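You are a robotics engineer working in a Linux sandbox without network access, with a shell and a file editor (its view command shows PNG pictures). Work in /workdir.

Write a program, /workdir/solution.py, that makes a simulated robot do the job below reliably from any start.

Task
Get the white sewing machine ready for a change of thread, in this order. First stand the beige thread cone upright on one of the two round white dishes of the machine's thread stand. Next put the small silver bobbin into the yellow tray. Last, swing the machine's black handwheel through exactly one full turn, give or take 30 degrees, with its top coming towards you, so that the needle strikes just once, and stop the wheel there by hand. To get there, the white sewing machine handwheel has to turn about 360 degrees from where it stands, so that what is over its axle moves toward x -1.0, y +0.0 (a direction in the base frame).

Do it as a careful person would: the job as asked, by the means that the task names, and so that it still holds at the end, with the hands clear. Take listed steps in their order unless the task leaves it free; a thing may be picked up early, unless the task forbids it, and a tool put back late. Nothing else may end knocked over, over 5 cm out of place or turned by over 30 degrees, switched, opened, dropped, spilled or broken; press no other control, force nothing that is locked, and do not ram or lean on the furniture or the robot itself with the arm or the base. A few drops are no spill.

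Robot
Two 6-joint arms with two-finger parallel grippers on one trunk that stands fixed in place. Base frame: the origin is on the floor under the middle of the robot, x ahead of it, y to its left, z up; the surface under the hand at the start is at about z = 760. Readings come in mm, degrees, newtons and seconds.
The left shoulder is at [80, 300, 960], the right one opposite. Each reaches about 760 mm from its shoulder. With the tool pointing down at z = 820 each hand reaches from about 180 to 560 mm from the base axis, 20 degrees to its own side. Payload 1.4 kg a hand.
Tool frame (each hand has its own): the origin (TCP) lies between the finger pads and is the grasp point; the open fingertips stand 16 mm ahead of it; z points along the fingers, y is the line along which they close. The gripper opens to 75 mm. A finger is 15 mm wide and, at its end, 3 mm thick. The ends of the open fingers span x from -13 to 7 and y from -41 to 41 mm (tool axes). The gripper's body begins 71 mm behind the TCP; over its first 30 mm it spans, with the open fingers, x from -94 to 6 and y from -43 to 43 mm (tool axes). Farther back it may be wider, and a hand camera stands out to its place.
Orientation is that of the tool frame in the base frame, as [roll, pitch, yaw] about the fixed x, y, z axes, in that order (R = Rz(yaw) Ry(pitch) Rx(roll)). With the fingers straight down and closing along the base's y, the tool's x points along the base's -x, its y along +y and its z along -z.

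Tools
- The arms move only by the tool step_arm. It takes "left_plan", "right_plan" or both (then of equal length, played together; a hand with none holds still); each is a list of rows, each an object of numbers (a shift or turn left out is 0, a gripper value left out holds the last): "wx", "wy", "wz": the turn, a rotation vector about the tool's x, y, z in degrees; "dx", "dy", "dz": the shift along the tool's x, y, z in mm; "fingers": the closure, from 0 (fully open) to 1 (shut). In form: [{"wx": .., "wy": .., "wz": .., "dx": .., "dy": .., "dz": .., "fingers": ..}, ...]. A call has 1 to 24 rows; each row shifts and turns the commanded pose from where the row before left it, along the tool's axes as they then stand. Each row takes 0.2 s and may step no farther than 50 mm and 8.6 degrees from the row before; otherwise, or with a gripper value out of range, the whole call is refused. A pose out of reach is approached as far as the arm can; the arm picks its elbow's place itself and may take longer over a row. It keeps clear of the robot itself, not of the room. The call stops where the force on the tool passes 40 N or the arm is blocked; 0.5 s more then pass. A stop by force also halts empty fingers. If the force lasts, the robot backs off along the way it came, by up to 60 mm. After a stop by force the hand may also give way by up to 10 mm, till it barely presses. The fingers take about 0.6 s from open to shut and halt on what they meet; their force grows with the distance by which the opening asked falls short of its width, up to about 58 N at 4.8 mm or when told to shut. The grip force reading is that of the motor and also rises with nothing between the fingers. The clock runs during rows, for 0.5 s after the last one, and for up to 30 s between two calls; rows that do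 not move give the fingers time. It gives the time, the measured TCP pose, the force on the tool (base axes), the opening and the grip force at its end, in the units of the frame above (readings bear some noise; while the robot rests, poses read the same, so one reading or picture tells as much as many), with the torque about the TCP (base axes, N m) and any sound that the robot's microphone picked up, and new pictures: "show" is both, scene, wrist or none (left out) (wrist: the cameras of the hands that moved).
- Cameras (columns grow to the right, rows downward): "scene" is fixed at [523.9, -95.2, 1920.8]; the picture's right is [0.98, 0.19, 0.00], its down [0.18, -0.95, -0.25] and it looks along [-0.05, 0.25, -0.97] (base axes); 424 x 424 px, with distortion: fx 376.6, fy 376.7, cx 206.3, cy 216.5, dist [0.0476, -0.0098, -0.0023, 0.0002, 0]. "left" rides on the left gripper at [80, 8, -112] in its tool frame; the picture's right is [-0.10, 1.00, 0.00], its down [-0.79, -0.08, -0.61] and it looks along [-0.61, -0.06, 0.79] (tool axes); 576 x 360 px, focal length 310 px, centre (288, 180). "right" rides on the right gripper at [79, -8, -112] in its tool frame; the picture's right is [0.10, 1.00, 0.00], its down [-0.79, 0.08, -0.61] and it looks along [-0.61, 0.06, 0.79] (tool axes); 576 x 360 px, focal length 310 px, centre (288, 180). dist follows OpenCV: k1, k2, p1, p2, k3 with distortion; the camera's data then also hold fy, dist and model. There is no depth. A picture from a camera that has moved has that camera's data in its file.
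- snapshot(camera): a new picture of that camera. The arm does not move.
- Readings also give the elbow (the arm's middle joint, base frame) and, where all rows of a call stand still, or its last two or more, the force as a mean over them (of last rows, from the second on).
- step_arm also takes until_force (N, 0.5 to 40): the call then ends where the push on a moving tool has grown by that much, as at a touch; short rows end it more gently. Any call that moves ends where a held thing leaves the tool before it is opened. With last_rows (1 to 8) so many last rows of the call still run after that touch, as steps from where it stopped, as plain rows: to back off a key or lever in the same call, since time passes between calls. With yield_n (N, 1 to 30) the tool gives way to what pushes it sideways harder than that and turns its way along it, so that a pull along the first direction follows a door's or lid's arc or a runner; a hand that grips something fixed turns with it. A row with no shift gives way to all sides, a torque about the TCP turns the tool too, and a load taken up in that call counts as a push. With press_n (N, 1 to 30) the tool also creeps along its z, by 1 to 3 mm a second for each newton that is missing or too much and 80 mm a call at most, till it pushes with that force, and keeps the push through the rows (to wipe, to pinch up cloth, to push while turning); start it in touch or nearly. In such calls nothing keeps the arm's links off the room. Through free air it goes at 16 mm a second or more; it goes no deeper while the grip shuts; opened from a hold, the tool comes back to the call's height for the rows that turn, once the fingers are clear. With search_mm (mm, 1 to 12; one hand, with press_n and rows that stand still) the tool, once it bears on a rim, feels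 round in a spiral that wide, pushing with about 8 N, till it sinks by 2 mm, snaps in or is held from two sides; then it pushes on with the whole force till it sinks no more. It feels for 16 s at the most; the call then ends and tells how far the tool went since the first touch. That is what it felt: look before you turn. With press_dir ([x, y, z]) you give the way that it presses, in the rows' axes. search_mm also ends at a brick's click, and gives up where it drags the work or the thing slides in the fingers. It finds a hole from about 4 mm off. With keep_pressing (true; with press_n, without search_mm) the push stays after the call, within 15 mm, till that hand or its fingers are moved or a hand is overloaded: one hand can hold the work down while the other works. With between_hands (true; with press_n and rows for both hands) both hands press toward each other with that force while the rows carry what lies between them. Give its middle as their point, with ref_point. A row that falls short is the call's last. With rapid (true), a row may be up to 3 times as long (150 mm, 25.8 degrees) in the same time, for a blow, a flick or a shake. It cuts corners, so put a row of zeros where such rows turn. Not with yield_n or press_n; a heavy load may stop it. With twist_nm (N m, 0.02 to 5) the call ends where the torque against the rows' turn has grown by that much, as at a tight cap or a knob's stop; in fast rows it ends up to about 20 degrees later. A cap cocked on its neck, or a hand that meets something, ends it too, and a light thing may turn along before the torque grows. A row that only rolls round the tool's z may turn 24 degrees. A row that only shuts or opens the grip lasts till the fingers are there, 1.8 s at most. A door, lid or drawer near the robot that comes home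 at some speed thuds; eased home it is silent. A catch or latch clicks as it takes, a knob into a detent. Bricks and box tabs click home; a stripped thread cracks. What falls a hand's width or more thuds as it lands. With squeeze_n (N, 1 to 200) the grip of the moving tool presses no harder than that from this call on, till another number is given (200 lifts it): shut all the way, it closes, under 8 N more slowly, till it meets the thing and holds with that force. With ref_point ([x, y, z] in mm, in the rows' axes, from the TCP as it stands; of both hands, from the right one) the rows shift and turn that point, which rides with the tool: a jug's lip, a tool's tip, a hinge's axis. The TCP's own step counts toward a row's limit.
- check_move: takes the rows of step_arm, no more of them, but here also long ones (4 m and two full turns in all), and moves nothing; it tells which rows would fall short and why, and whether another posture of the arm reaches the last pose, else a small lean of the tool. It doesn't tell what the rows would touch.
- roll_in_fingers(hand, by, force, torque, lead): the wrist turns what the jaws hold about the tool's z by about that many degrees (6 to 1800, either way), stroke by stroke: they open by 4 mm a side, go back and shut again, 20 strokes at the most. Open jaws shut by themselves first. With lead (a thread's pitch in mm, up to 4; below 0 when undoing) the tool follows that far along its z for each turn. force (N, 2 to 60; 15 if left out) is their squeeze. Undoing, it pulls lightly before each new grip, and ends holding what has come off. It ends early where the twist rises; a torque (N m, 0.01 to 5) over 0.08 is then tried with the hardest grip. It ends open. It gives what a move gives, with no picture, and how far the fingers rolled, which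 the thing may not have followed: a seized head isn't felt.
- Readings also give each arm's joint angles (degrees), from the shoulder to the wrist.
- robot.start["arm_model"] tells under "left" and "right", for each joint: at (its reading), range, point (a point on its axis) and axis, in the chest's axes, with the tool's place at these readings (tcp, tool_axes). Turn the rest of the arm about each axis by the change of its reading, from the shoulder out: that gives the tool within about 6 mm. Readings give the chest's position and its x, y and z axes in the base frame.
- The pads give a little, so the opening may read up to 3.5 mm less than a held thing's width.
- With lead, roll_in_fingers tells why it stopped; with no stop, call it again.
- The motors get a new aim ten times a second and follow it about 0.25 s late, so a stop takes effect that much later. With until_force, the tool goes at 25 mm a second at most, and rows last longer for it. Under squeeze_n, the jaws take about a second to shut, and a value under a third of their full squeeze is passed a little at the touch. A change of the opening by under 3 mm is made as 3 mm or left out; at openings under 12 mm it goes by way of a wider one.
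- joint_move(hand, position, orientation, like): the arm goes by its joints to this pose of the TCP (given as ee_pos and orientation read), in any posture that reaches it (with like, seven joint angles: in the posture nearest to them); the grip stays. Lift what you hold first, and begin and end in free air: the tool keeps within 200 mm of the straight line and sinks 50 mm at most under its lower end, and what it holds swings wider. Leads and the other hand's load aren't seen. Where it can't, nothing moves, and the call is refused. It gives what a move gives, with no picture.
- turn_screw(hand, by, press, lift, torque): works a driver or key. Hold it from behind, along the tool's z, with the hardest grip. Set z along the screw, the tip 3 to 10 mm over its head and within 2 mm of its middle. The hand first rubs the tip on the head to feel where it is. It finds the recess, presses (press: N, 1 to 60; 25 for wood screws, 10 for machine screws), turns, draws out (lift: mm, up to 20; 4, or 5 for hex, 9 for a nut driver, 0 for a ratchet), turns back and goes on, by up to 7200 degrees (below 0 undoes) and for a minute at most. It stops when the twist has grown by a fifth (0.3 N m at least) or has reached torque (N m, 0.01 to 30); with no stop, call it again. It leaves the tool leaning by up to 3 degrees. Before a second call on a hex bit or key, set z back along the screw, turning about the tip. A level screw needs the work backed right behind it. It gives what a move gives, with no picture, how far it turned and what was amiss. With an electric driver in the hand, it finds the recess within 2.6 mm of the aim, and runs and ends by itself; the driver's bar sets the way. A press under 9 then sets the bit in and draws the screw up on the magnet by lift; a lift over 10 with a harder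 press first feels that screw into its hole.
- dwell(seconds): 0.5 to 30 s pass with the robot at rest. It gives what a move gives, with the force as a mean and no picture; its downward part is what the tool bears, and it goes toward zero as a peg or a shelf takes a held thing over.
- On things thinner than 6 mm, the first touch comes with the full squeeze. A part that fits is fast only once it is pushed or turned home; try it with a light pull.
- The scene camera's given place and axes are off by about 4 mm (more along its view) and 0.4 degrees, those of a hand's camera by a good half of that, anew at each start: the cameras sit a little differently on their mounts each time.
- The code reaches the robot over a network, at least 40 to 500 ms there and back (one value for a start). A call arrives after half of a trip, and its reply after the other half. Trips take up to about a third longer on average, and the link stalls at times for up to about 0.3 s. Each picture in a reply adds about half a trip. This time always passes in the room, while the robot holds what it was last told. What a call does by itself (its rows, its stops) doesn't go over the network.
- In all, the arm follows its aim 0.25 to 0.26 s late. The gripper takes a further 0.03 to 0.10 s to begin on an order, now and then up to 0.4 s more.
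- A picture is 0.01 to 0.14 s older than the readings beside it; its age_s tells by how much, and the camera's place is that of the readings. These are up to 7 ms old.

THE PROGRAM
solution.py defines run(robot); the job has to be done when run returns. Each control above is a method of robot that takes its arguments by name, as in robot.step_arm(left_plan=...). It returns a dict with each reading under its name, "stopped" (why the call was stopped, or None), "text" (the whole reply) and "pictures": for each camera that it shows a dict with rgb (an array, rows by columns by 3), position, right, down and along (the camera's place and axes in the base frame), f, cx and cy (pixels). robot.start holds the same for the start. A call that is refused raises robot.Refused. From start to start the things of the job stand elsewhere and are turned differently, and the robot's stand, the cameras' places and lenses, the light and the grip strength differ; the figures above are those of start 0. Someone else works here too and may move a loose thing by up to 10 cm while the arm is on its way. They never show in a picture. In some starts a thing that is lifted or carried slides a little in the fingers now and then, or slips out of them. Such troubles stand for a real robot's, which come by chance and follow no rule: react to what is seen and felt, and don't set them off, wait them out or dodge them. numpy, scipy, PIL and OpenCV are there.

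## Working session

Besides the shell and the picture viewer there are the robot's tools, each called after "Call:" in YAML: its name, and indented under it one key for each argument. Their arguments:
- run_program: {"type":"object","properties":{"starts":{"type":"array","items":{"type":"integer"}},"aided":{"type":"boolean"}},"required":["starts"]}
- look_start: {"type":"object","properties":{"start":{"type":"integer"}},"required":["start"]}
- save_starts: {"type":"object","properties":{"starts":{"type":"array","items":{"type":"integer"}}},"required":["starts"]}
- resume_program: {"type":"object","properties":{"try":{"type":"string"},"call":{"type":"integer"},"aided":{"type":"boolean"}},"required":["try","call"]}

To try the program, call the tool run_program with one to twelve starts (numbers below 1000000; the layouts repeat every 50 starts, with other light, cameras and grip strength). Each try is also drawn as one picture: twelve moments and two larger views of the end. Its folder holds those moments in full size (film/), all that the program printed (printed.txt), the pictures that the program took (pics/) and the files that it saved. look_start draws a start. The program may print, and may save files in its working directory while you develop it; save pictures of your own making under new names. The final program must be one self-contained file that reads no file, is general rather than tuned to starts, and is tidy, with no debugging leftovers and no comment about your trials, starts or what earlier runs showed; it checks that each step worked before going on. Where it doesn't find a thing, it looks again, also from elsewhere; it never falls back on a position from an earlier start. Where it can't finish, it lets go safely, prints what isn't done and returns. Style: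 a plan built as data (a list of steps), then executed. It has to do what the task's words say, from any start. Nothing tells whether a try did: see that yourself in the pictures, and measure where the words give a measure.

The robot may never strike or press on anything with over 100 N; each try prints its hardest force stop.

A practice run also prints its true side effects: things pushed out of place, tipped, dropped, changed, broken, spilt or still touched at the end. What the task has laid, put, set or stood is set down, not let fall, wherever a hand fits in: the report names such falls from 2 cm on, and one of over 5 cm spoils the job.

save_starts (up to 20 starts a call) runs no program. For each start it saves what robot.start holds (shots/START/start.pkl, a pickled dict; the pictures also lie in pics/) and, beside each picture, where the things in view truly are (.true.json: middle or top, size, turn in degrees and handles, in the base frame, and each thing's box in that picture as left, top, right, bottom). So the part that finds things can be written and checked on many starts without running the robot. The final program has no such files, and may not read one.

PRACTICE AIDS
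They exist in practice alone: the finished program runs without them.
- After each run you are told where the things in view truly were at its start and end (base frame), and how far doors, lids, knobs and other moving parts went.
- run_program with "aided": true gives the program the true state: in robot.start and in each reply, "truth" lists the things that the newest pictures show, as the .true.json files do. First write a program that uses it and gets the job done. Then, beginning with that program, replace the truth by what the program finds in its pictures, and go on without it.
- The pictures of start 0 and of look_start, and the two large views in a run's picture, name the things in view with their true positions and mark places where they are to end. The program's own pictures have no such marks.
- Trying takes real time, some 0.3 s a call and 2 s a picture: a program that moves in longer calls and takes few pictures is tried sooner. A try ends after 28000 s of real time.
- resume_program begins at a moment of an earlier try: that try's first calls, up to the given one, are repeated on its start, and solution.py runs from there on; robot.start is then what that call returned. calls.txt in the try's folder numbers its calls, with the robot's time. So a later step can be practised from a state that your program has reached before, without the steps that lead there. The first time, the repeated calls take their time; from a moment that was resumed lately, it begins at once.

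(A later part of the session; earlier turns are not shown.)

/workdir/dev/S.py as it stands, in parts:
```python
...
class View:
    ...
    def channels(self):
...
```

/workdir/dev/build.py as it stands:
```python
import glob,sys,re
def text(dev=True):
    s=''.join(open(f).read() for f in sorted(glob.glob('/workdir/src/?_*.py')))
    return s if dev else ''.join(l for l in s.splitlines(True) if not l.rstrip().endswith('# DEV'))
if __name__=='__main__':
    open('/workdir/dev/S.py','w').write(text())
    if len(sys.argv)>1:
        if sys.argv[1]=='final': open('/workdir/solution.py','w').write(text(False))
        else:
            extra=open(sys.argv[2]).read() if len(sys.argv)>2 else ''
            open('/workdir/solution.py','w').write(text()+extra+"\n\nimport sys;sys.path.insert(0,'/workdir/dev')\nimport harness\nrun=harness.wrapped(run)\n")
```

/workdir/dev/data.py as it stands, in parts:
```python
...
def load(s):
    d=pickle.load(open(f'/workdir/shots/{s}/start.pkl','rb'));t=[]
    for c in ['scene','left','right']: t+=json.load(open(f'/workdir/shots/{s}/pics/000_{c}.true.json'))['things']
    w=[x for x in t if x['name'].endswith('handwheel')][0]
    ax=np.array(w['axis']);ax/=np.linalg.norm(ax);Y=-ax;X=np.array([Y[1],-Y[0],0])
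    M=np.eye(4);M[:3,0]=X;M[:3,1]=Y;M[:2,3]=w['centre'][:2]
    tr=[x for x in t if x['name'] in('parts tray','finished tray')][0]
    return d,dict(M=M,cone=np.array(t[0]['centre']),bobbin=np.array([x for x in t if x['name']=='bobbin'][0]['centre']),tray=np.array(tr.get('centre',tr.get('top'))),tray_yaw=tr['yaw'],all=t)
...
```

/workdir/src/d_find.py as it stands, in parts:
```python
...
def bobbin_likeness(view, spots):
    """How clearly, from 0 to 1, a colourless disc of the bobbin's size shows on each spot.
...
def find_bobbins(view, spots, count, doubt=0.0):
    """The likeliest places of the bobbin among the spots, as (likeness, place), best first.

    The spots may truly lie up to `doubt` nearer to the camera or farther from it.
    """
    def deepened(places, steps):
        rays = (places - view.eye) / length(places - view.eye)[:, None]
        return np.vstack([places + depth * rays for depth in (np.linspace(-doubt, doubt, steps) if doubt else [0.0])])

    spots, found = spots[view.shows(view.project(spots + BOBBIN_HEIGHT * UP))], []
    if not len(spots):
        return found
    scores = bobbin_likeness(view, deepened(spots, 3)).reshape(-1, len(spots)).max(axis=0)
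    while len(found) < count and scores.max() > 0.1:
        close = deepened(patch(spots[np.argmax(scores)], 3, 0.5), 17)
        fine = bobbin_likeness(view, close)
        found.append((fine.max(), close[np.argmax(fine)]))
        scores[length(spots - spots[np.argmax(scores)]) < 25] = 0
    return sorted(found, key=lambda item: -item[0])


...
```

View /workdir/dev/a.png

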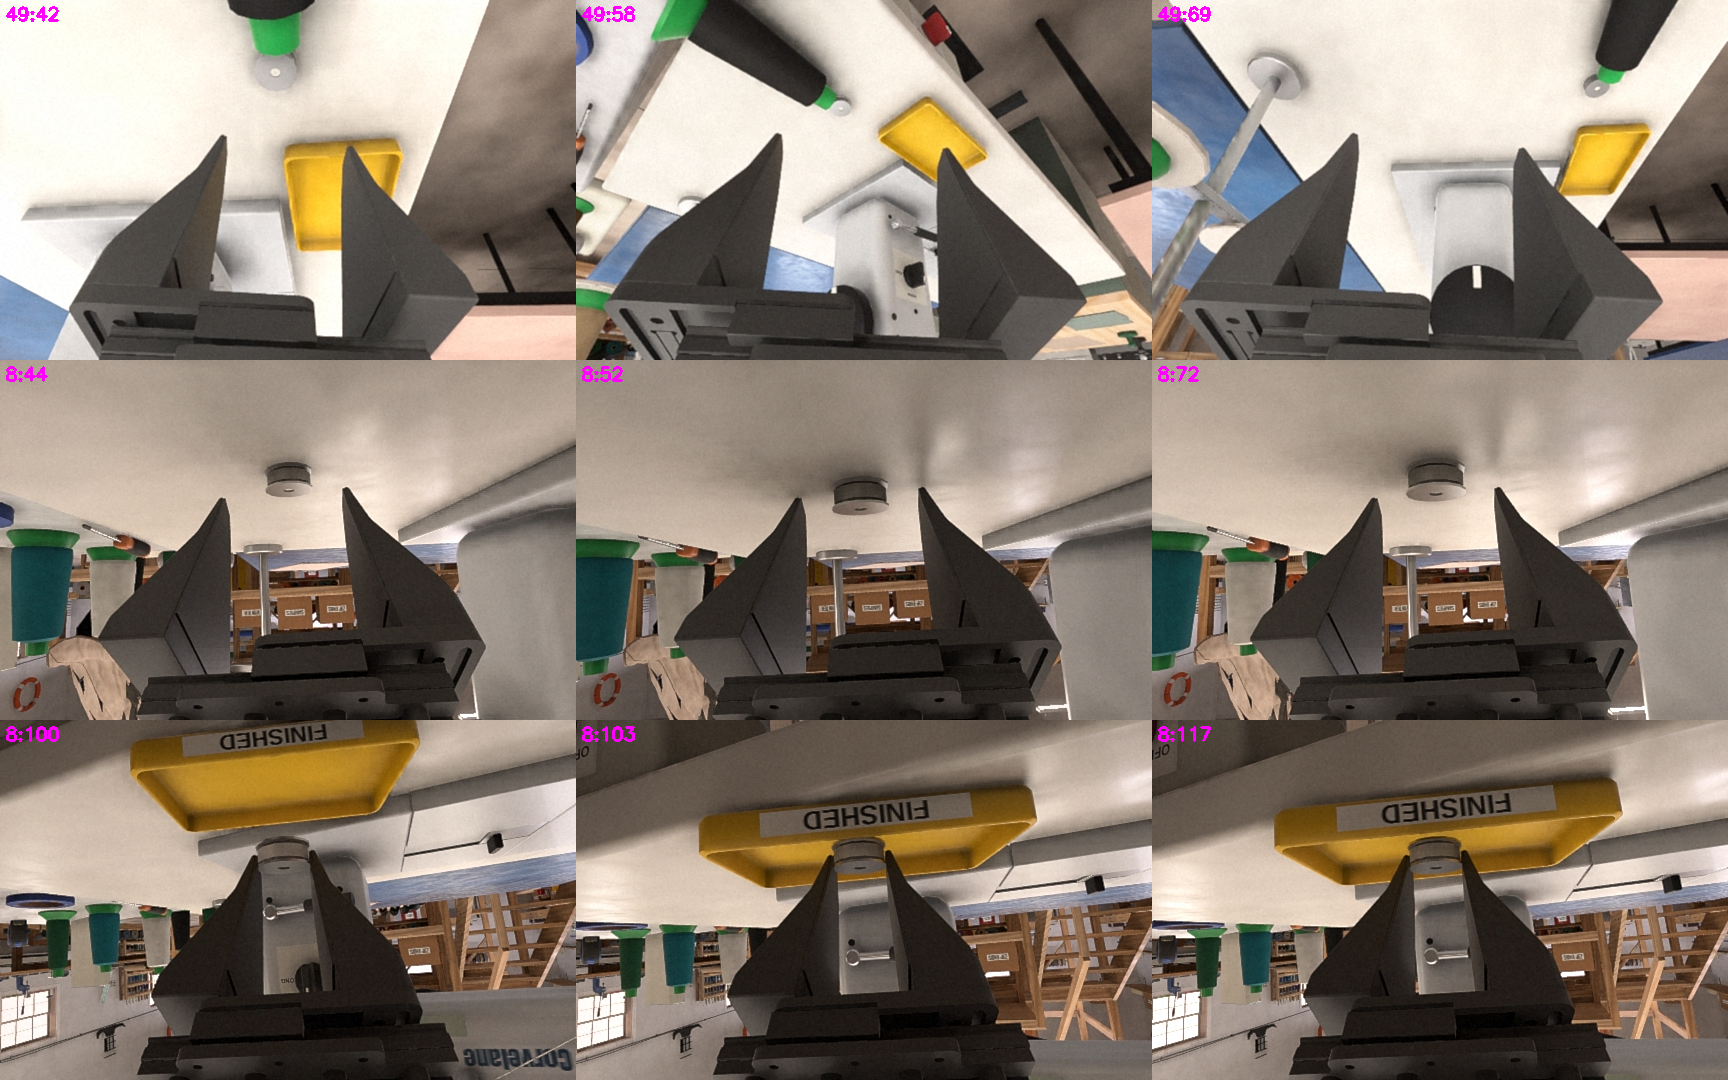

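```bash
cd /workdir; sed -n 1,150p src/c_vision.py; python - <<'EOF'
import json,glob
for f in glob.glob('/workdir/shots/49/pics/*scene*.true.json'):
    d=json.load(open(f))
    for x in (d if isinstance(d,list) else d.get('things',d)):
        if 'cone' in x['name'] or 'bobbin'==x['name']: print(x)
EOF
```

```text
# ---------------------------------------------------------------- pictures

class View:
    """A picture with its camera. Pixel coordinates are array indices, column first."""

    def __init__(self, picture):
        self.rgb = np.asarray(picture["rgb"], np.float32)
        self.height, self.width = self.rgb.shape[:2]
        self.pose = shift(picture["position"])
        axes = np.column_stack([picture["right"], picture["down"], picture["along"]])
        self.pose[:3, :3] = Rotation.from_matrix(axes).as_matrix()
        self.focal = np.array([picture["f"], picture.get("fy", picture["f"])])
        self.centre = np.array([picture["cx"], picture["cy"]]) - 0.5
        self.lens = np.array(picture.get("dist", np.zeros(5)), float)
        self.covered = np.zeros((self.height, self.width), bool)

    @cached_property
    def colours(self):
        """The picture without its colour cast, with the room's whites near 1."""
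        pixels = blur(self.rgb, 0.6).reshape(-1, 3) + 8.0
        light = pixels.min(axis=1)
        whites = pixels[(light > np.percentile(light, 75)) & (light < np.percentile(light, 97) + 1)]
        return (pixels / np.median(whites, axis=0)).reshape(self.rgb.shape).astype(np.float32)

    @cached_property
    def channels(self):
        red, green, blue = np.moveaxis(self.colours, -1, 0)
        warm, sunny = np.log(red / green), np.log(green / blue)
        return {"colour": self.colours,
                "hue": np.dstack([warm, sunny]),
                "light": self.colours.mean(axis=-1),
                "greenness": green - (red + blue) / 2,
                "yellowness": (red + green) / 2 - blue,
                "green": ramp(-warm, 0.1, 0.4) * ramp(sunny, 0.05, 0.25) * ramp(green, 0.15, 0.3),
                "deep green": ramp(-warm, 0.1, 0.3) * ramp(sunny, 0.0, 0.15) * ramp(green, 0.07, 0.12),
                "yellow": ramp(sunny, 0.45, 0.7) * ramp(warm, 0.0, 0.1) * ramp(red, 0.25, 0.4),
                "beige": (ramp(warm, 0.03, 0.09) * ramp(-warm, -0.36, -0.26) * ramp(sunny, 0.07, 0.15)
                          * ramp(-sunny, -0.6, -0.42) * ramp(green, 0.18, 0.3))}

    @property
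    def eye(self):
        return self.pose[:3, 3]

    def project(self, points, pose=None):
        pose = self.pose if pose is None else pose
        local = (points - pose[:3, 3]) @ pose[:3, :3]
        x, y = np.moveaxis(local[..., :2] / np.maximum(local[..., 2:], 1.0), -1, 0)
        k1, k2, p1, p2, k3 = self.lens
        r = np.minimum(x * x + y * y, 1.0)
        gain = 1 + r * (k1 + r * (k2 + r * k3))
        x, y = np.clip(x, -9, 9), np.clip(y, -9, 9)
        bent = x * gain + 2 * p1 * x * y + p2 * (r + 2 * x * x), y * gain + p1 * (r + 2 * y * y) + 2 * p2 * x * y
        return np.stack(bent, axis=-1) * self.focal + self.centre

    def rays(self, pixels):
        flat = ((np.asarray(pixels, float) - self.centre) / self.focal).reshape(-1, 1, 2)
        straight = cv2.undistortPoints(flat, np.eye(3), self.lens).reshape(-1, 2)
        rays = np.column_stack([straight, np.ones(len(straight))]) @ self.pose[:3, :3].T
        return rays / length(rays)[:, None]

    def on_level(self, pixels, level):
        """Where the rays through the pixels meet a horizontal plane."""
        rays = self.rays(pixels)
        return self.eye + rays * ((level - self.eye[2]) / np.minimum(rays[:, 2:], -1e-3))

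    def scale(self, points):
        """Pixels per millimetre."""
        return self.focal[0] / np.maximum((points - self.eye) @ self.pose[:3, 2], 1.0)

    def shows(self, pixels):
        return sample((~self.covered).astype(np.float32), pixels) > 0.99

    def values(self, channel, points, unseen):
        """A channel's values at points of the room, with a stand-in for those that do not show."""
        pixels = self.project(points)
        return np.where(self.shows(pixels), sample(self.channels[channel], pixels), unseen)

    def shape_mask(self, shapes, grow=0):
        """The pixels covered by convex shapes, each given by its corner points."""
        mask = np.zeros((self.height, self.width), np.uint8)
        for points in shapes:
            if self.scale(points).min() < self.focal[0]:
                cv2.fillConvexPoly(mask, cv2.convexHull(np.round(self.project(points) * 8).astype(np.int32)), 1, shift=3)
        return cv2.dilate(mask, np.ones((2 * grow + 1,) * 2, np.uint8)) > 0

    def ball_mask(self, centres, radii):
        mask = np.zeros((self.height, self.width), np.uint8)
        for pixel, size in zip(self.project(centres), radii * self.scale(centres)):
            if size < self.width:
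                cv2.circle(mask, tuple(int(v) for v in np.round(pixel)), int(np.ceil(size)), 1, -1)
        return mask > 0


def sample(image, pixels):
    """Values between pixels; zero outside of the picture."""
    where = np.moveaxis(pixels, -1, 0)[::-1]
    if image.ndim == 2:
        return ndimage.map_coordinates(image, where, order=1)
    return np.stack([ndimage.map_coordinates(image[..., c], where, order=1) for c in range(image.shape[2])], axis=-1)


def blur(image, sigma):
    return cv2.GaussianBlur(np.asarray(image, np.float32), (0, 0), sigma)


def ramp(values, low, high):
    return np.clip((values - low) / (high - low), 0.0, 1.0).astype(np.float32)


def peaks(scores, count, apart):
    """Flat indices of the highest local maxima."""
    found = np.flatnonzero(scores == ndimage.maximum_filter(scores, apart))
    return found[np.argsort(-scores.ravel()[found])[:count]]


def normals_of(start, end):
    along = end - start
    return along[..., ::-1] * (1, -1) / np.maximum(length(along)[..., None], 1e-9)


def nearest_edges(image, pixels, normals, reach, sign=0):
    """Offset along each normal to the clearest edge within reach, and its steepness.

    With a sign, only edges count where the single channel rises (+1) or falls (-1) along the normal.
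    """
    steps = np.arange(-reach - 1.0, reach + 1.01, 0.5)
    profiles = sample(image, pixels[:, None] + steps[:, None] * normals[:, None])
    slopes = profiles[:, 2:] - profiles[:, :-2]
    slopes = length(slopes) if image.ndim == 3 else np.maximum(sign * slopes, 0) if sign else np.abs(slopes)
    steps = steps[1:-1]
    best = 1 + np.argmax((slopes * np.exp(-0.5 * (steps / reach) ** 2))[:, 1:-1], axis=1)
    before, at, after = (slopes[np.arange(len(best)), best + k] for k in (-1, 0, 1))
    return steps[best] + np.clip(0.25 * (after - before) / np.maximum(2 * at - before - after, 1e-6), -0.5, 0.5), at


def fit_outline(outline, find_edges, spread, reaches):
    """Parameters, near zero within their spread, that lay an outline on the picture's edges.

    outline(parameters) gives pixels and normals; find_edges(pixels, normals, reach) gives offsets and weights.
    Also tells which share of the outline then lies on an edge.
    """
    spread = np.asarray(spread, float)
    scaled = np.zeros(len(spread))
    for reach in reaches:
        pixels, normals = outline(scaled * spread, renew=True)
        offsets, weights = find_edges(pixels, normals, reach)
        slopes = np.column_stack([np.sum((outline((scaled + 0.01 * step) * spread)[0] - pixels) * normals, axis=1)
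                                  for step in np.eye(len(spread))]) / 0.01
{'name': 'thread cone', 'centre': [507.0, -545.0, 853.0], 'size': [76.0, 72.0, 147.0], 'yaw': -69.0, 'tilt': 0, 'foot_top_z': [780.0, 927.0], 'box': [119, 253, 150, 297]}
{'name': 'bobbin', 'centre': [413.0, -394.0, 785.0], 'size': [26.0, 26.0, 11.0], 'yaw': -41.0, 'tilt': 0, 'foot_top_z': [780.0, 791.0], 'box': [194, 302, 205, 313]}
{'name': 'thread cone', 'centre': [100.0, -700.0, 833.0], 'size': [76.0, 72.0, 147.0], 'yaw': -63.0, 'tilt': 0, 'foot_top_z': [760.0, 907.0], 'box': [216, 138, 239, 178]}
{'name': 'thread cone', 'centre': [-20.0, -680.0, 833.0], 'size': [76.0, 72.0, 147.0], 'yaw': 91.0, 'tilt': 0, 'foot_top_z': [760.0, 907.0], 'box': [250, 137, 275, 164]}
{'name': 'thread cone', 'centre': [100.0, -870.0, 845.0], 'size': [87.0, 83.0, 169.0], 'yaw': 127.0, 'tilt': 0, 'foot_top_z': [760.0, 929.0], 'box': [180, 88, 202, 119]}
{'name': 'thread cone', 'centre': [303.0, -390.0, 802.0], 'size': [87.0, 83.0, 169.0], 'yaw': 90.0, 'tilt': 93, 'foot_top_z': [756.0, 849.0], 'box': [205, 248, 274, 306]}
{'name': 'thread cone', 'centre': [210.0, -1060.0, 793.0], 'size': [76.0, 72.0, 147.0], 'yaw': -150.0, 'tilt': 0, 'foot_top_z': [720.0, 867.0], 'box': [117, 80, 141, 127]}
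```

```bash
cd /workdir; sed -n 150,240p src/c_vision.py; cat dev/t_bob2.py
```

```text
                                  for step in np.eye(len(spread))]) / 0.01
        change = np.zeros(len(spread))
        for tolerance in np.geomspace(reach, max(0.7, reach / 6), 6):
            trust = weights / (1 + ((offsets - slopes @ change) / tolerance) ** 2) ** 2
            change = np.linalg.solve(slopes.T @ (trust[:, None] * slopes) + np.eye(len(spread)),
                                     slopes.T @ (trust * offsets) - scaled)
        scaled += change
    on_edge = (weights > 0.3) & (np.abs(offsets - slopes @ change) < 1.2)
    return scaled * spread, on_edge.sum() / max((weights > 0).sum(), 1)


# ---------------------------------------------------------------- finding the machine

def machine_lines():
    """Short strokes along the edges of the table, the bed and the dishes: their starts and their ends."""
    strokes = []
    for (x0, x1, y0, y1), level in ((TABLE, TABLE_TOP), (BED, BED_TOP)):
        path = np.array([(x0, y1, level), (x0, y0, level), (x1, y0, level), (x1, y1, level)])
        for start, end in zip(path[:-1], path[1:]):
            points = np.linspace(start, end, int(length(end - start) / 20))[1:-1]
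            strokes.append((points, points + (end - start) / length(end - start)))
    for dish in DISHES:
        points = ring(dish, DISH_RADIUS - 0.5, 36)
        strokes.append((points, points + np.cross(UP, points - dish) / DISH_RADIUS))
    return np.vstack([s[0] for s in strokes]), np.vstack([s[1] for s in strokes])


def machine_shapes(machine):
    shapes = [corners(box) for box in np.vstack([MACHINE_BOXES[1:], WHEEL_BOXES])]
    shapes += [post_rims(post) for post in np.vstack([STAND_POSTS, DISH_POSTS])]
    return [apply(machine, points) for points in shapes]


def edge_support(view, tones, starts, ends, width, faint=0.06):
    """How clearly, from 0 to 1, the picture has an edge along each stroke and not across it."""
    pixels = view.project(starts)
    normals = normals_of(pixels, view.project(ends))
    across, along = (length(sample(tones, pixels + width * step) - sample(tones, pixels - width * step))
                     for step in (normals, normals[..., ::-1] * (1, -1)))
    support = np.maximum(across - along, 0)
    return np.where(view.shows(pixels), support / (support + along + faint), 0.15)


def guess_machine(view):
    """Likely frames of the machine, best first: a round thing at the dishes' height, with the other edges to match."""
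    tones = np.log(blur(view.rgb, 1.0) + 15.0)
    xs, ys = np.arange(0.0, 1000.0, 5.0), np.arange(-1000.0, 1000.0, 5.0)
    spots = np.column_stack(combinations(xs, ys, DISHES[0, 2:]))
    flat = sample(tones, view.project(spots)).reshape(len(xs), len(ys), 3)
    slope_x, slope_y = np.gradient(flat, axis=(0, 1))
    roundness = np.zeros(flat.shape[:2])
    for x, y, _ in ring((0, 0, 0), 1.0, 32):
        across, along = length(slope_x * x + slope_y * y), length(slope_x * y - slope_y * x)
        support = np.maximum(across - along, 0) / (across + 0.03)
        roundness += ndimage.shift(support, (-x * DISH_RADIUS / 5, -y * DISH_RADIUS / 5), order=1)
    starts, ends = machine_lines()
    dish, yaws = combinations((0, 1), np.arange(-180.0, 180.0, 1.0))
    guesses = []
    for middle in spots[peaks(roundness, 30, 9)]:
        frames = shift(middle) @ turn(2, yaws) @ shift(-DISHES[dish])
        scores = edge_support(view, tones, apply(frames, starts), apply(frames, ends), 1.5).mean(axis=1)
        scores *= inverse(frames)[:, 0, 3] < TABLE[0]  # the robot stands on the operator's side
        guesses.append((scores.max(), frames[np.argmax(scores)]))
    return [frame for _, frame in sorted(guesses, key=lambda guess: -guess[0])]


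def fit_machine(view, guess):
    """The machine's frame near a guess and the scene camera's corrected pose; None if the edges do not fit."""
    starts, ends = machine_lines()
    hidden = sample(view.shape_mask(machine_shapes(guess), 2).astype(np.float32), view.project(apply(guess, starts)))
    kept = (starts[:, 2] > BED_TOP) | (hidden == 0)
    tones = np.log(blur(view.rgb, 0.6) + 15.0)

    def moved(p):
        return guess @ shift([p[0], p[1], 0]) @ turn(2, p[2]), view.pose @ shift(p[3:6]) @ twist(p[6:9])

    def outline(p, renew=False):
        frame, camera = moved(p)
        pixels = view.project(apply(frame, starts[kept]), camera)
        return pixels, normals_of(pixels, view.project(apply(frame, ends[kept]), camera))

    def find_edges(pixels, normals, reach):
        offsets, steepness = nearest_edges(tones, pixels, normals, reach)
        return offsets, (view.shows(pixels + 3 * normals) & view.shows(pixels - 3 * normals)) * ramp(steepness, 0, 0.08)

    best, share = fit_outline(outline, find_edges, (40, 40, 4, 3, 3, 6, 0.3, 0.3, 0.3), (6, 5, 4, 3, 2, 2))
    return moved(best) if share > 0.65 else None


def find_machine(view):
    return next(filter(None, (fit_machine(view, guess) for guess in guess_machine(view)[:8])), None)
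from logs import *
import time
for name,log,notes in logs(*map(int,sys.argv[1:])):
    n=0;print(name)
    for i,tag,kw in notes:
        if tag=='bobbin seen' and n<4:
            n+=1
            v,r=view_at(log,i,kw['hand'],kw['fixes'][kw['hand']]);t0=time.time()
            f=find_bobbins(v,patch(kw['guess'],45,1.5),2,20.)
            T=tool(r,kw['hand']);tip=apply(T,[(4,0,16),(-10,0,16)])[:,2].min()
            print('  ',i,'old',show(kw['seen']),'new',show(f[0][1]),'%.2f %.2f'%(f[0][0],f[1][0]),'tip z %.1f'%tip,'in tool',apply(inverse(T),[f[0][1]+5.5*UP])[0],'%.1fs'%(time.time()-t0))
```

```bash
cd /workdir; python - <<'EOF'
p='src/d_find.py';s=open(p).read()
s=s.replace('''        fine = bobbin_likeness(view, close)
        found.append((fine.max(), close[np.argmax(fine)]))
''','''        fine = bobbin_likeness(view, close)
        found.append((fine.max(), special.softmax(fine / 0.02) @ close))
''')
s=s.replace('''    spots, found = spots[view.shows''','''    view.covered |= cv2.dilate(view.channels["deep green"], np.ones((3, 3))) > 0.6
    spots, found = spots[view.shows''')
open(p,'w').write(s)
EOF
python dev/build.py; cd dev; sed -i 's/n<4/n<5/' t_bob2.py; python t_bob2.py 15 21 | cut -c1-170
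```

```text
015_start1
   47 old [326.6 20.3 780.0] new [333.0 20.1 784.3] 0.57 0.19 tip z 852.6 in tool [ 8.8 13.4 78.9] 0.4s
   53 old [312.6 21.8 780.0] new [312.5 15.6 778.6] 0.22 0.20 tip z 808.1 in tool [ -0.  -14.   40.1] 0.4s
   66 old [298.5 -57.2 780.0] new [296.9 -57.2 782.9] 0.68 0.19 tip z 851.3 in tool [-5.6 18.3 78.8] 0.4s
   71 old [293.5 -53.2 780.0] new [293.2 -57.0 778.5] 0.55 0.31 tip z 808.9 in tool [ 1.6 -0.5 40.9] 0.3s
   81 old [294.5 -57.7 780.0] new [301.3 -59.7 780.8] 0.59 0.30 tip z 782.5 in tool [-7.8 -1.8 12.5] 0.3s
015_start2
   41 old [338.3 -97.1 780.0] new [333.8 -100.1 787.6] 0.77 0.17 tip z 850.9 in tool [-2.5 -3.  76. ] 0.4s
   44 old [328.3 -100.6 780.0] new [332.9 -99.0 787.5] 0.54 0.22 tip z 809.0 in tool [ 3.3  1.8 32.4] 0.4s
   55 old [337.8 -96.6 780.0] new [334.4 -98.8 785.8] 0.76 0.21 tip z 849.7 in tool [-5.4 -0.9 76.9] 0.4s
   58 old [327.3 -101.1 780.0] new [333.5 -98.3 785.7] 0.58 0.22 tip z 809.1 in tool [ 1.7  1.5 34.7] 0.4s
   69 old [338.3 -97.1 780.0] new [333.8 -100.4 787.8] 0.77 0.20 tip z 851.2 in tool [-2.9 -2.4 76.2] 0.4s
015_start3
   46 old [368.3 169.4 780.0] new [365.7 170.6 784.0] 0.77 0.23 tip z 849.8 in tool [ 7.4  9.5 76.5] 0.4s
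   49 old [370.8 169.4 780.0] new [372.4 168.9 776.8] 0.76 0.33 tip z 808.4 in tool [-4.   0.9 43.9] 0.4s
   60 old [371.8 167.9 780.0] new [374.0 166.7 777.1] 0.84 0.33 tip z 777.5 in tool [-0.3 -2.2 11.7] 0.3s
   79 old [315.8 268.9 783.0] new [316.3 271.8 787.4] 0.85 0.18 tip z 847.9 in tool [ 7.9 -6.4 71.1] 0.4s
015_start4
   41 old [409.7 -56.1 780.0] new [417.6 -47.9 771.4] 0.70 0.17 tip z 847.9 in tool [-1.3 -1.6 93.5] 0.4s
   44 old [412.7 -55.6 780.0] new [418.6 -44.8 771.7] 0.61 0.26 tip z 805.6 in tool [-13.2  -0.1  52.5] 0.3s
   55 old [412.2 -56.6 780.0] new [417.8 -46.9 770.7] 0.70 0.19 tip z 846.2 in tool [-2.1 -1.2 92.6] 0.4s
   58 old [410.7 -56.6 780.0] new [419.4 -44.8 770.2] 0.62 0.19 tip z 807.4 in tool [-8.9  1.8 54.6] 0.4s
   69 old [409.7 -56.1 780.0] new [417.2 -48.5 772.0] 0.66 0.18 tip z 847.8 in tool [ 0.4 -1.1 92.2] 0.4s
015_start5
   41 old [431.6 -14.0 780.0] new [425.3 -10.1 789.3] 0.80 0.18 tip z 850.9 in tool [-12.2 -14.2  75.7] 0.4s
   44 old [424.6 -11.0 780.0] new [421.3 -10.1 784.8] 0.76 0.23 tip z 809.3 in tool [ 9.5 -0.8 34.4] 0.4s
   51 old [421.6 -11.5 780.0] new [420.3 -10.7 782.0] 0.83 0.28 tip z 781.4 in tool [5.2 0.3 9.6] 0.3s
   68 old [281.7 184.9 783.0] new [279.1 189.3 790.8] 0.76 0.26 tip z 851.8 in tool [ 4.5 10.2 72.3] 0.4s
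015_start6
   41 old [358.2 -244.0 780.0] new [353.1 -245.3 786.8] 0.79 0.19 tip z 850.3 in tool [-13.8   4.   78.1] 0.4s
   44 old [355.7 -245.0 780.0] new [354.2 -245.5 781.6] 0.68 0.21 tip z 808.5 in tool [ 1.8 -1.6 38.2] 0.4s
   55 old [358.2 -243.0 780.0] new [353.5 -244.2 785.8] 0.77 0.18 tip z 851.3 in tool [-13.2   5.1  80.1] 0.4s
   58 old [346.2 -246.0 780.0] new [353.8 -245.4 782.4] 0.64 0.20 tip z 808.9 in tool [ 3.5 -2.2 37.5] 0.3s
   69 old [358.7 -243.5 780.0] new [354.5 -244.5 785.2] 0.79 0.22 tip z 849.3 in tool [-16.2   4.4  78.8] 0.4s
015_start7
   41 old [320.9 -53.6 780.0] new [316.8 -57.2 787.1] 0.77 0.25 tip z 851.3 in tool [-13.2   5.3  78.7] 0.4s
   44 old [310.4 -62.1 780.0] new [314.2 -61.2 788.7] 0.54 0.25 tip z 808.7 in tool [ 8.2 -1.7 30. ] 0.4s
   55 old [309.9 -60.6 780.0] new [315.6 -60.3 784.1] 0.58 0.29 tip z 783.4 in tool [-3.1 -1.7 11.1] 0.3sTraceback (most recent call last):
  File "/workdir/dev/t_bob2.py", line 11, in <module>
    print('  ',i,'old',show(kw['seen']),'new',show(f[0][1]),'%.2f %.2f'%(f[0][0],f[1][0]),'tip z %.1f'%tip,'in tool',apply(inverse(T),[f[0][1]+5.5*UP])[0],'%.1fs'%(time.time()-t0))
                                                                                 ~^^^
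IndexError: list index out of range
```

```bash
cd /workdir && ls && wc -l src/*.py && cat src/a_arm.py src/b_shapes.py
```

```text
dev
pics
runs
shots
solution.py
src
start0
  199 src/a_arm.py
   60 src/b_shapes.py
  240 src/c_vision.py
  254 src/d_find.py
  110 src/e_room.py
  164 src/f_motion.py
  173 src/g_job.py
  190 src/h_cone.py
  129 src/i_bobbin.py
  126 src/j_wheel.py
   69 src/k_run.py
 1714 total
"""Ready the sewing machine for a change of thread: cone on a dish, bobbin in the tray, one turn of the wheel."""
from collections import Counter, namedtuple
from contextlib import suppress
from functools import cached_property

import cv2
import numpy as np
from scipy import ndimage, spatial, special
from scipy.spatial.transform import Rotation

HANDS = ("left", "right")
UP = np.array([0.0, 0.0, 1.0])


class Trouble(Exception):
    """A step did not go as planned."""


class Blocked(Trouble):
    """An arm trailed its command so far that the move was ended."""


# ---------------------------------------------------------------- frames (4 x 4 matrices; mm and degrees)

def turn(axis, degrees):
    """Rotation about coordinate axis 0, 1 or 2; an array of angles gives a stack of frames."""
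    angle = np.radians(degrees)
    i, j = (axis + 1) % 3, (axis + 2) % 3
    frame = np.tile(np.eye(4), np.shape(angle) + (1, 1))
    frame[..., i, i] = frame[..., j, j] = np.cos(angle)
    frame[..., j, i] = np.sin(angle)
    frame[..., i, j] = -np.sin(angle)
    return frame


def shift(offset):
    offset = np.asarray(offset, float)
    frame = np.tile(np.eye(4), offset.shape[:-1] + (1, 1))
    frame[..., :3, 3] = offset
    return frame


def twist(rotvec):
    rotvec = np.asarray(rotvec, float)
    frame = np.tile(np.eye(4), rotvec.shape[:-1] + (1, 1))
    frame[..., :3, :3] = Rotation.from_rotvec(np.radians(rotvec)).as_matrix()
    return frame


def rotvec_of(frame):
    return Rotation.from_matrix(frame[..., :3, :3]).as_rotvec(degrees=True)


def apply(frame, points):
    """Points (n x 3) given in a frame, or in each of a stack of frames, as seen from outside."""
    return np.asarray(points, float) @ np.swapaxes(frame[..., :3, :3], -1, -2) + frame[..., None, :3, 3]


def wrap(degrees):
    return (degrees + 180.0) % 360.0 - 180.0


def heading(vector):
    return np.degrees(np.arctan2(vector[..., 1], vector[..., 0]))


def length(vectors):
    return np.linalg.norm(vectors, axis=-1)


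def combinations(*ranges):
    """Every combination of the given values, as one array for each range."""
    return [axis.ravel() for axis in np.meshgrid(*ranges, indexing="ij")]


def blend(start, end, shares):
    """Poses on the straight way between two poses."""
    shares = np.asarray(shares, float)[:, None]
    poses = start @ twist(shares * rotvec_of(inverse(start) @ end))
    poses[:, :3, 3] = start[:3, 3] + shares * (end[:3, 3] - start[:3, 3])
    return poses


inverse = np.linalg.inv


# ---------------------------------------------------------------- the arms

ARM_BASE = {"left": (60.0, 300.0, 960.0), "right": (60.0, -300.0, 960.0)}
JOINT_SIGNS = {"left": np.array([-1, 1, 1, 1, -1, -1]), "right": np.ones(6)}
JOINT_ZEROS = np.array([0, 0, 90, 0, 90, 0])
JOINT_LIMITS = np.array([[-148, -88, 2, -88, 2, -118], [173, 118, 175, 88, 178, 118]])
JOINT_STIFFNESS = np.array([80.0, 80.0, 80.0, 10.0, 10.0, 10.0])  # N m per radian
SHOULDER, UPPER_ARM, FOREARM, WRIST, FLANGE = 20.0, 264.0, (245.0, 0.0, 60.0), 74.0, (166.3, 0.0, -44.0)
FINGERTIP = 16.0
WIDEST = 75.0


def aim(azimuth, dip, roll=0.0):
    """Tool orientation whose fingers point along the azimuth and dip below the horizontal."""
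    return turn(2, azimuth) @ turn(1, dip) @ turn(0, roll) @ turn(1, 90.0)


def backed(pose, back, up, nod=0.0):
    """The tool's pose drawn back on the level, raised, and dipped farther."""
    ahead = pose[..., :3, 2] * (1, 1, 0)
    return shift(up * UP - back * ahead / np.maximum(length(ahead)[..., None], 1e-6)) @ pose @ turn(1, nod)


def link_frames(hand, joints):
    """Frames of the upper arm, forearm, wrist, hand mount and tool."""
    angles = JOINT_SIGNS[hand] * (np.asarray(joints, float) - JOINT_ZEROS)
    upper = shift(ARM_BASE[hand]) @ turn(2, angles[..., 0]) @ shift([SHOULDER, 0, 0]) @ turn(1, angles[..., 1])
    fore = upper @ shift([0, 0, UPPER_ARM]) @ turn(1, angles[..., 2])
    wrist = fore @ shift(FOREARM) @ turn(1, angles[..., 3])
    mount = wrist @ shift([WRIST, 0, 0]) @ turn(2, -angles[..., 4])
    tool = mount @ turn(0, angles[..., 5]) @ shift(FLANGE) @ turn(1, 90.0)
    return upper, fore, wrist, mount, tool


def tool_pose(hand, joints):
    return link_frames(hand, joints)[-1]


def solve_joints(hand, poses):
    """Joint angles for tool poses; not-a-number where the arm is too short."""
    flange = poses @ turn(1, -90.0)
    centre = (flange @ shift(-np.array(FLANGE)))[..., :3, 3] - ARM_BASE[hand]
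    swing = heading(centre)
    local = turn(2, -swing) @ flange
    dip = np.degrees(np.arctan2(-local[..., 2, 0], local[..., 0, 0]))
    yaw = -np.degrees(np.arcsin(np.clip(local[..., 1, 0], -1, 1)))
    rest = turn(2, yaw) @ turn(1, -dip) @ local
    roll = np.degrees(np.arctan2(rest[..., 2, 1], rest[..., 1, 1]))
    out = length(centre[..., :2]) - SHOULDER - WRIST * np.cos(np.radians(dip))
    up = centre[..., 2] + WRIST * np.sin(np.radians(dip))
    span = np.hypot(out, up)
    cosine = (UPPER_ARM ** 2 + span ** 2 - length(FOREARM) ** 2) / (2 * UPPER_ARM * span)
    lean = np.pi / 2 - np.arctan2(up, out) - np.arccos(np.where(np.abs(cosine) < 1, cosine, np.nan))
    slope = np.arctan2(up - UPPER_ARM * np.cos(lean), out - UPPER_ARM * np.sin(lean))
    fore = np.degrees(np.arctan2(FOREARM[2], FOREARM[0]) - slope)
    angles = np.stack([swing, np.degrees(lean), fore - np.degrees(lean), dip - fore, yaw, roll], axis=-1)
    return JOINT_SIGNS[hand] * angles + JOINT_ZEROS


def joint_room(joints):
    """Degrees to the nearest joint limit or to a stretched elbow; negative where out of reach."""
    room = np.minimum(joints - JOINT_LIMITS[0], JOINT_LIMITS[1] - joints)
    room[..., 2] -= 18.0
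    return np.nan_to_num(room.min(axis=-1), nan=-99.0)


def spring(hand, joints, force):
    """How far past their angles the springy joints must be told to go, for the fingertips to push with `force`."""
    probes = joints[..., None, :] + np.vstack([np.zeros(6), 0.01 * np.eye(6)])
    tips = apply(tool_pose(hand, probes), [(0, 0, FINGERTIP)])[..., 0, :]
    levers = (tips[..., 1:, :] - tips[..., :1, :]) / 1000.0 / np.radians(0.01)
    return np.degrees((levers @ force[..., None])[..., 0] / JOINT_STIFFNESS)


def chain(start, end, count):
    """Balls (x, y, z, radius) in a row."""
    return np.linspace(start, end, count)


def finger_balls(opening):
    balls = []
    for side in (-1, 1):
        pad = side * opening / 2
        balls += [chain((-3, pad + side * 2, 9, 7), (-8, pad + side * 7, -22, 12), 4),
                  chain((-8, pad + side * 11, -40, 15), (-8, pad + side * 16, -60, 18), 2),
                  chain((-24, pad + side * 8, -36, 14), (-56, pad + side * 12, -64, 18), 3)]
    return np.vstack(balls)


HAND_BALLS = np.vstack([[(x, y, -88, 22) for x in (-14, -44, -74) for y in (-28, 0, 28)],
                        [(-44, 0, -120, 36)], chain((5, 0, -135, 12), (55, 0, -128, 12), 4), [(88, -9, -118, 23), (88, 9, -118, 23)]])
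LINK_BALLS = (np.vstack([chain((0, 0, 0, 44), (0, 0, 200, 44), 6), [(0, 0, UPPER_ARM, 62)]]),
              np.vstack([[(35, 0, 45, 62)], chain((80, 0, 60, 40), (245, 0, 60, 40), 6)]),
              np.array([(35, 0, 25, 38), (74, 0, 45, 38), (74, 0, 65, 38)]),
              np.array([(-12, 0, 0, 40), (18, 0, 0, 38)]))
SHOULDER_BALLS = 4
BALLS_BEFORE_FINGERS = len(np.vstack(LINK_BALLS + (HAND_BALLS,)))


def gripper_shapes(opening):
    """The fingers and the gripper's body as convex shapes in the tool's frame."""
    finger = np.array([(2, 0, 16), (-6, 0, 16), (2, 3, 16), (-6, 3, 16), (6, 0, -50), (-60, 0, -55), (6, 22, -55),
                       (-30, 32, -62), (6, 26, -66), (6, 0, -66)]) + (0, opening / 2, 0)
    body = np.column_stack(combinations((-94, 8), (-52, 52), (-101, -68)))
    return finger, finger * (1, -1, 1), body


def arm_balls(hand, joints, opening, load=None):
    """Centres and radii of balls that cover an arm; `load` holds more balls in the tool's frame."""
    tool = [HAND_BALLS, finger_balls(opening)] + ([] if load is None else [load])
    groups = LINK_BALLS + (np.vstack(tool),)
    centres = [apply(frame, balls[:, :3]) for frame, balls in zip(link_frames(hand, joints), groups)]
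    return np.concatenate(centres, axis=-2), np.concatenate([balls[:, 3] for balls in groups])


# ---------------------------------------------------------------- sizes of the things
# The machine's frame lies on the floor under the wheel: x leads away from the operator, y along the axle.

TABLE_TOP = 780.0
TABLE = (-262.0, 298.0, -311.0, 889.0)
BED, BED_TOP = (-130.0, 130.0, -5.0, 515.0), 798.0
WHEEL_FACE, WHEEL_RADIUS = np.array([0.0, -13.0, 1005.0]), 55.0
WHEEL_PROFILE = ((0.0, 52.0), (3.0, 55.0), (18.0, 55.0), (27.0, 50.0))  # (depth behind the face, radius)
POLE = (230.0, -171.0)
DISHES, DISH_RADIUS = np.array([(230.0, -86.0, 966.0), (230.0, -256.0, 966.0)]), 55.0
MACHINE_BOXES = np.array([(*BED, TABLE_TOP, BED_TOP),
                          (-62, 62, 20, 160, 798, 1075),       # pillar
                          (-95, -60, 40, 155, 838, 958),       # stitch dial and reverse lever
                          (-55, 80, 160, 400, 945, 1065),      # arm
                          (-85, -50, 200, 260, 990, 1035),     # thread tension
                          (-10, 10, 190, 220, 1060, 1125),     # spool pin
                          (-70, 80, 390, 500, 798, 1070),      # head
                          (-10, 20, 440, 470, 1060, 1125)])    # presser screw
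WHEEL_BOXES = np.array([(-55, 55, -13, 20, 975, 1035), (-44, 44, -13, 20, 961, 1049), (-30, 30, -13, 20, 950, 1060)])
STAND_POSTS = np.array([(*POLE, 10, TABLE_TOP, 1450), (*POLE, 32, TABLE_TOP, 792), (*POLE, 34, 945, 962)])
DISH_POSTS = np.array([(x, y, DISH_RADIUS, z - 14, z) for x, y, z in DISHES])
CLUTTER = (-270.0, 700.0, -1100.0, -345.0, 0.0, 950.0)  # kept out of: the crowded bench past the table's end
TRUNK_BOXES = np.array([(-100, 160, -450, 450, 800, 860), (-100, -20, -40, 40, 860, 1900)])

# The cone from its foot up, as (height, radius) of the rims of its green foot, its thread and its green tip.
CONE_FOOT = ((0.0, 37.0), (4.0, 37.0), (16.0, 29.5))
CONE_THREAD = ((16.0, 29.5), (127.0, 22.0))
CONE_TIP = ((127.0, 11.7), (147.0, 10.5))
CONE_BALLS = np.vstack([[(26 * np.cos(a), 26 * np.sin(a), 10, 12) for a in np.radians(np.arange(0, 360, 45))],
                        chain((0, 0, 31, 30), (0, 0, 112, 24), 6), [(0, 0, 137, 14)]])
BOBBIN_RADIUS, BOBBIN_BORE, BOBBIN_HEIGHT = 13.0, 3.1, 11.0
BOBBIN_BOXES = np.array([(-11, 11, -11, 11, 0, BOBBIN_HEIGHT)])
TRAY_SIZE, TRAY_FLOOR = (150.0, 90.0, 18.0), 3.0
TRAY_WALLS = np.array([(-75, 75, -45, -40, 0, 18), (-75, 75, 40, 45, 0, 18), (-75, -70, -45, 45, 0, 18), (70, 75, -45, 45, 0, 18)])
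CONE_ANYWHERE = np.array([(*TABLE[:3], 450.0, TABLE_TOP, 930.0)])  # kept out of while the cone's place is unknown


def ring(centre, radius, count, axis=2):
    angles = np.linspace(0, 2 * np.pi, count, endpoint=False)
    across = np.eye(3)[[(axis + 1) % 3, (axis + 2) % 3]]
    return np.asarray(centre, float) + radius * np.column_stack([np.cos(angles), np.sin(angles)]) @ across


def rims(profile, count=20):
    return np.vstack([ring((0, 0, height), radius, count) for height, radius in profile])


def corners(box):
    return np.column_stack(combinations(box[0:2], box[2:4], box[4:6])).astype(float)


def post_rims(post):
    x, y, radius, bottom, top = post
    return rims(((bottom, radius), (top, radius))) + (x, y, 0)


def placed(pose, balls):
    return np.column_stack([apply(pose, balls[:, :3]), balls[:, 3]])
```

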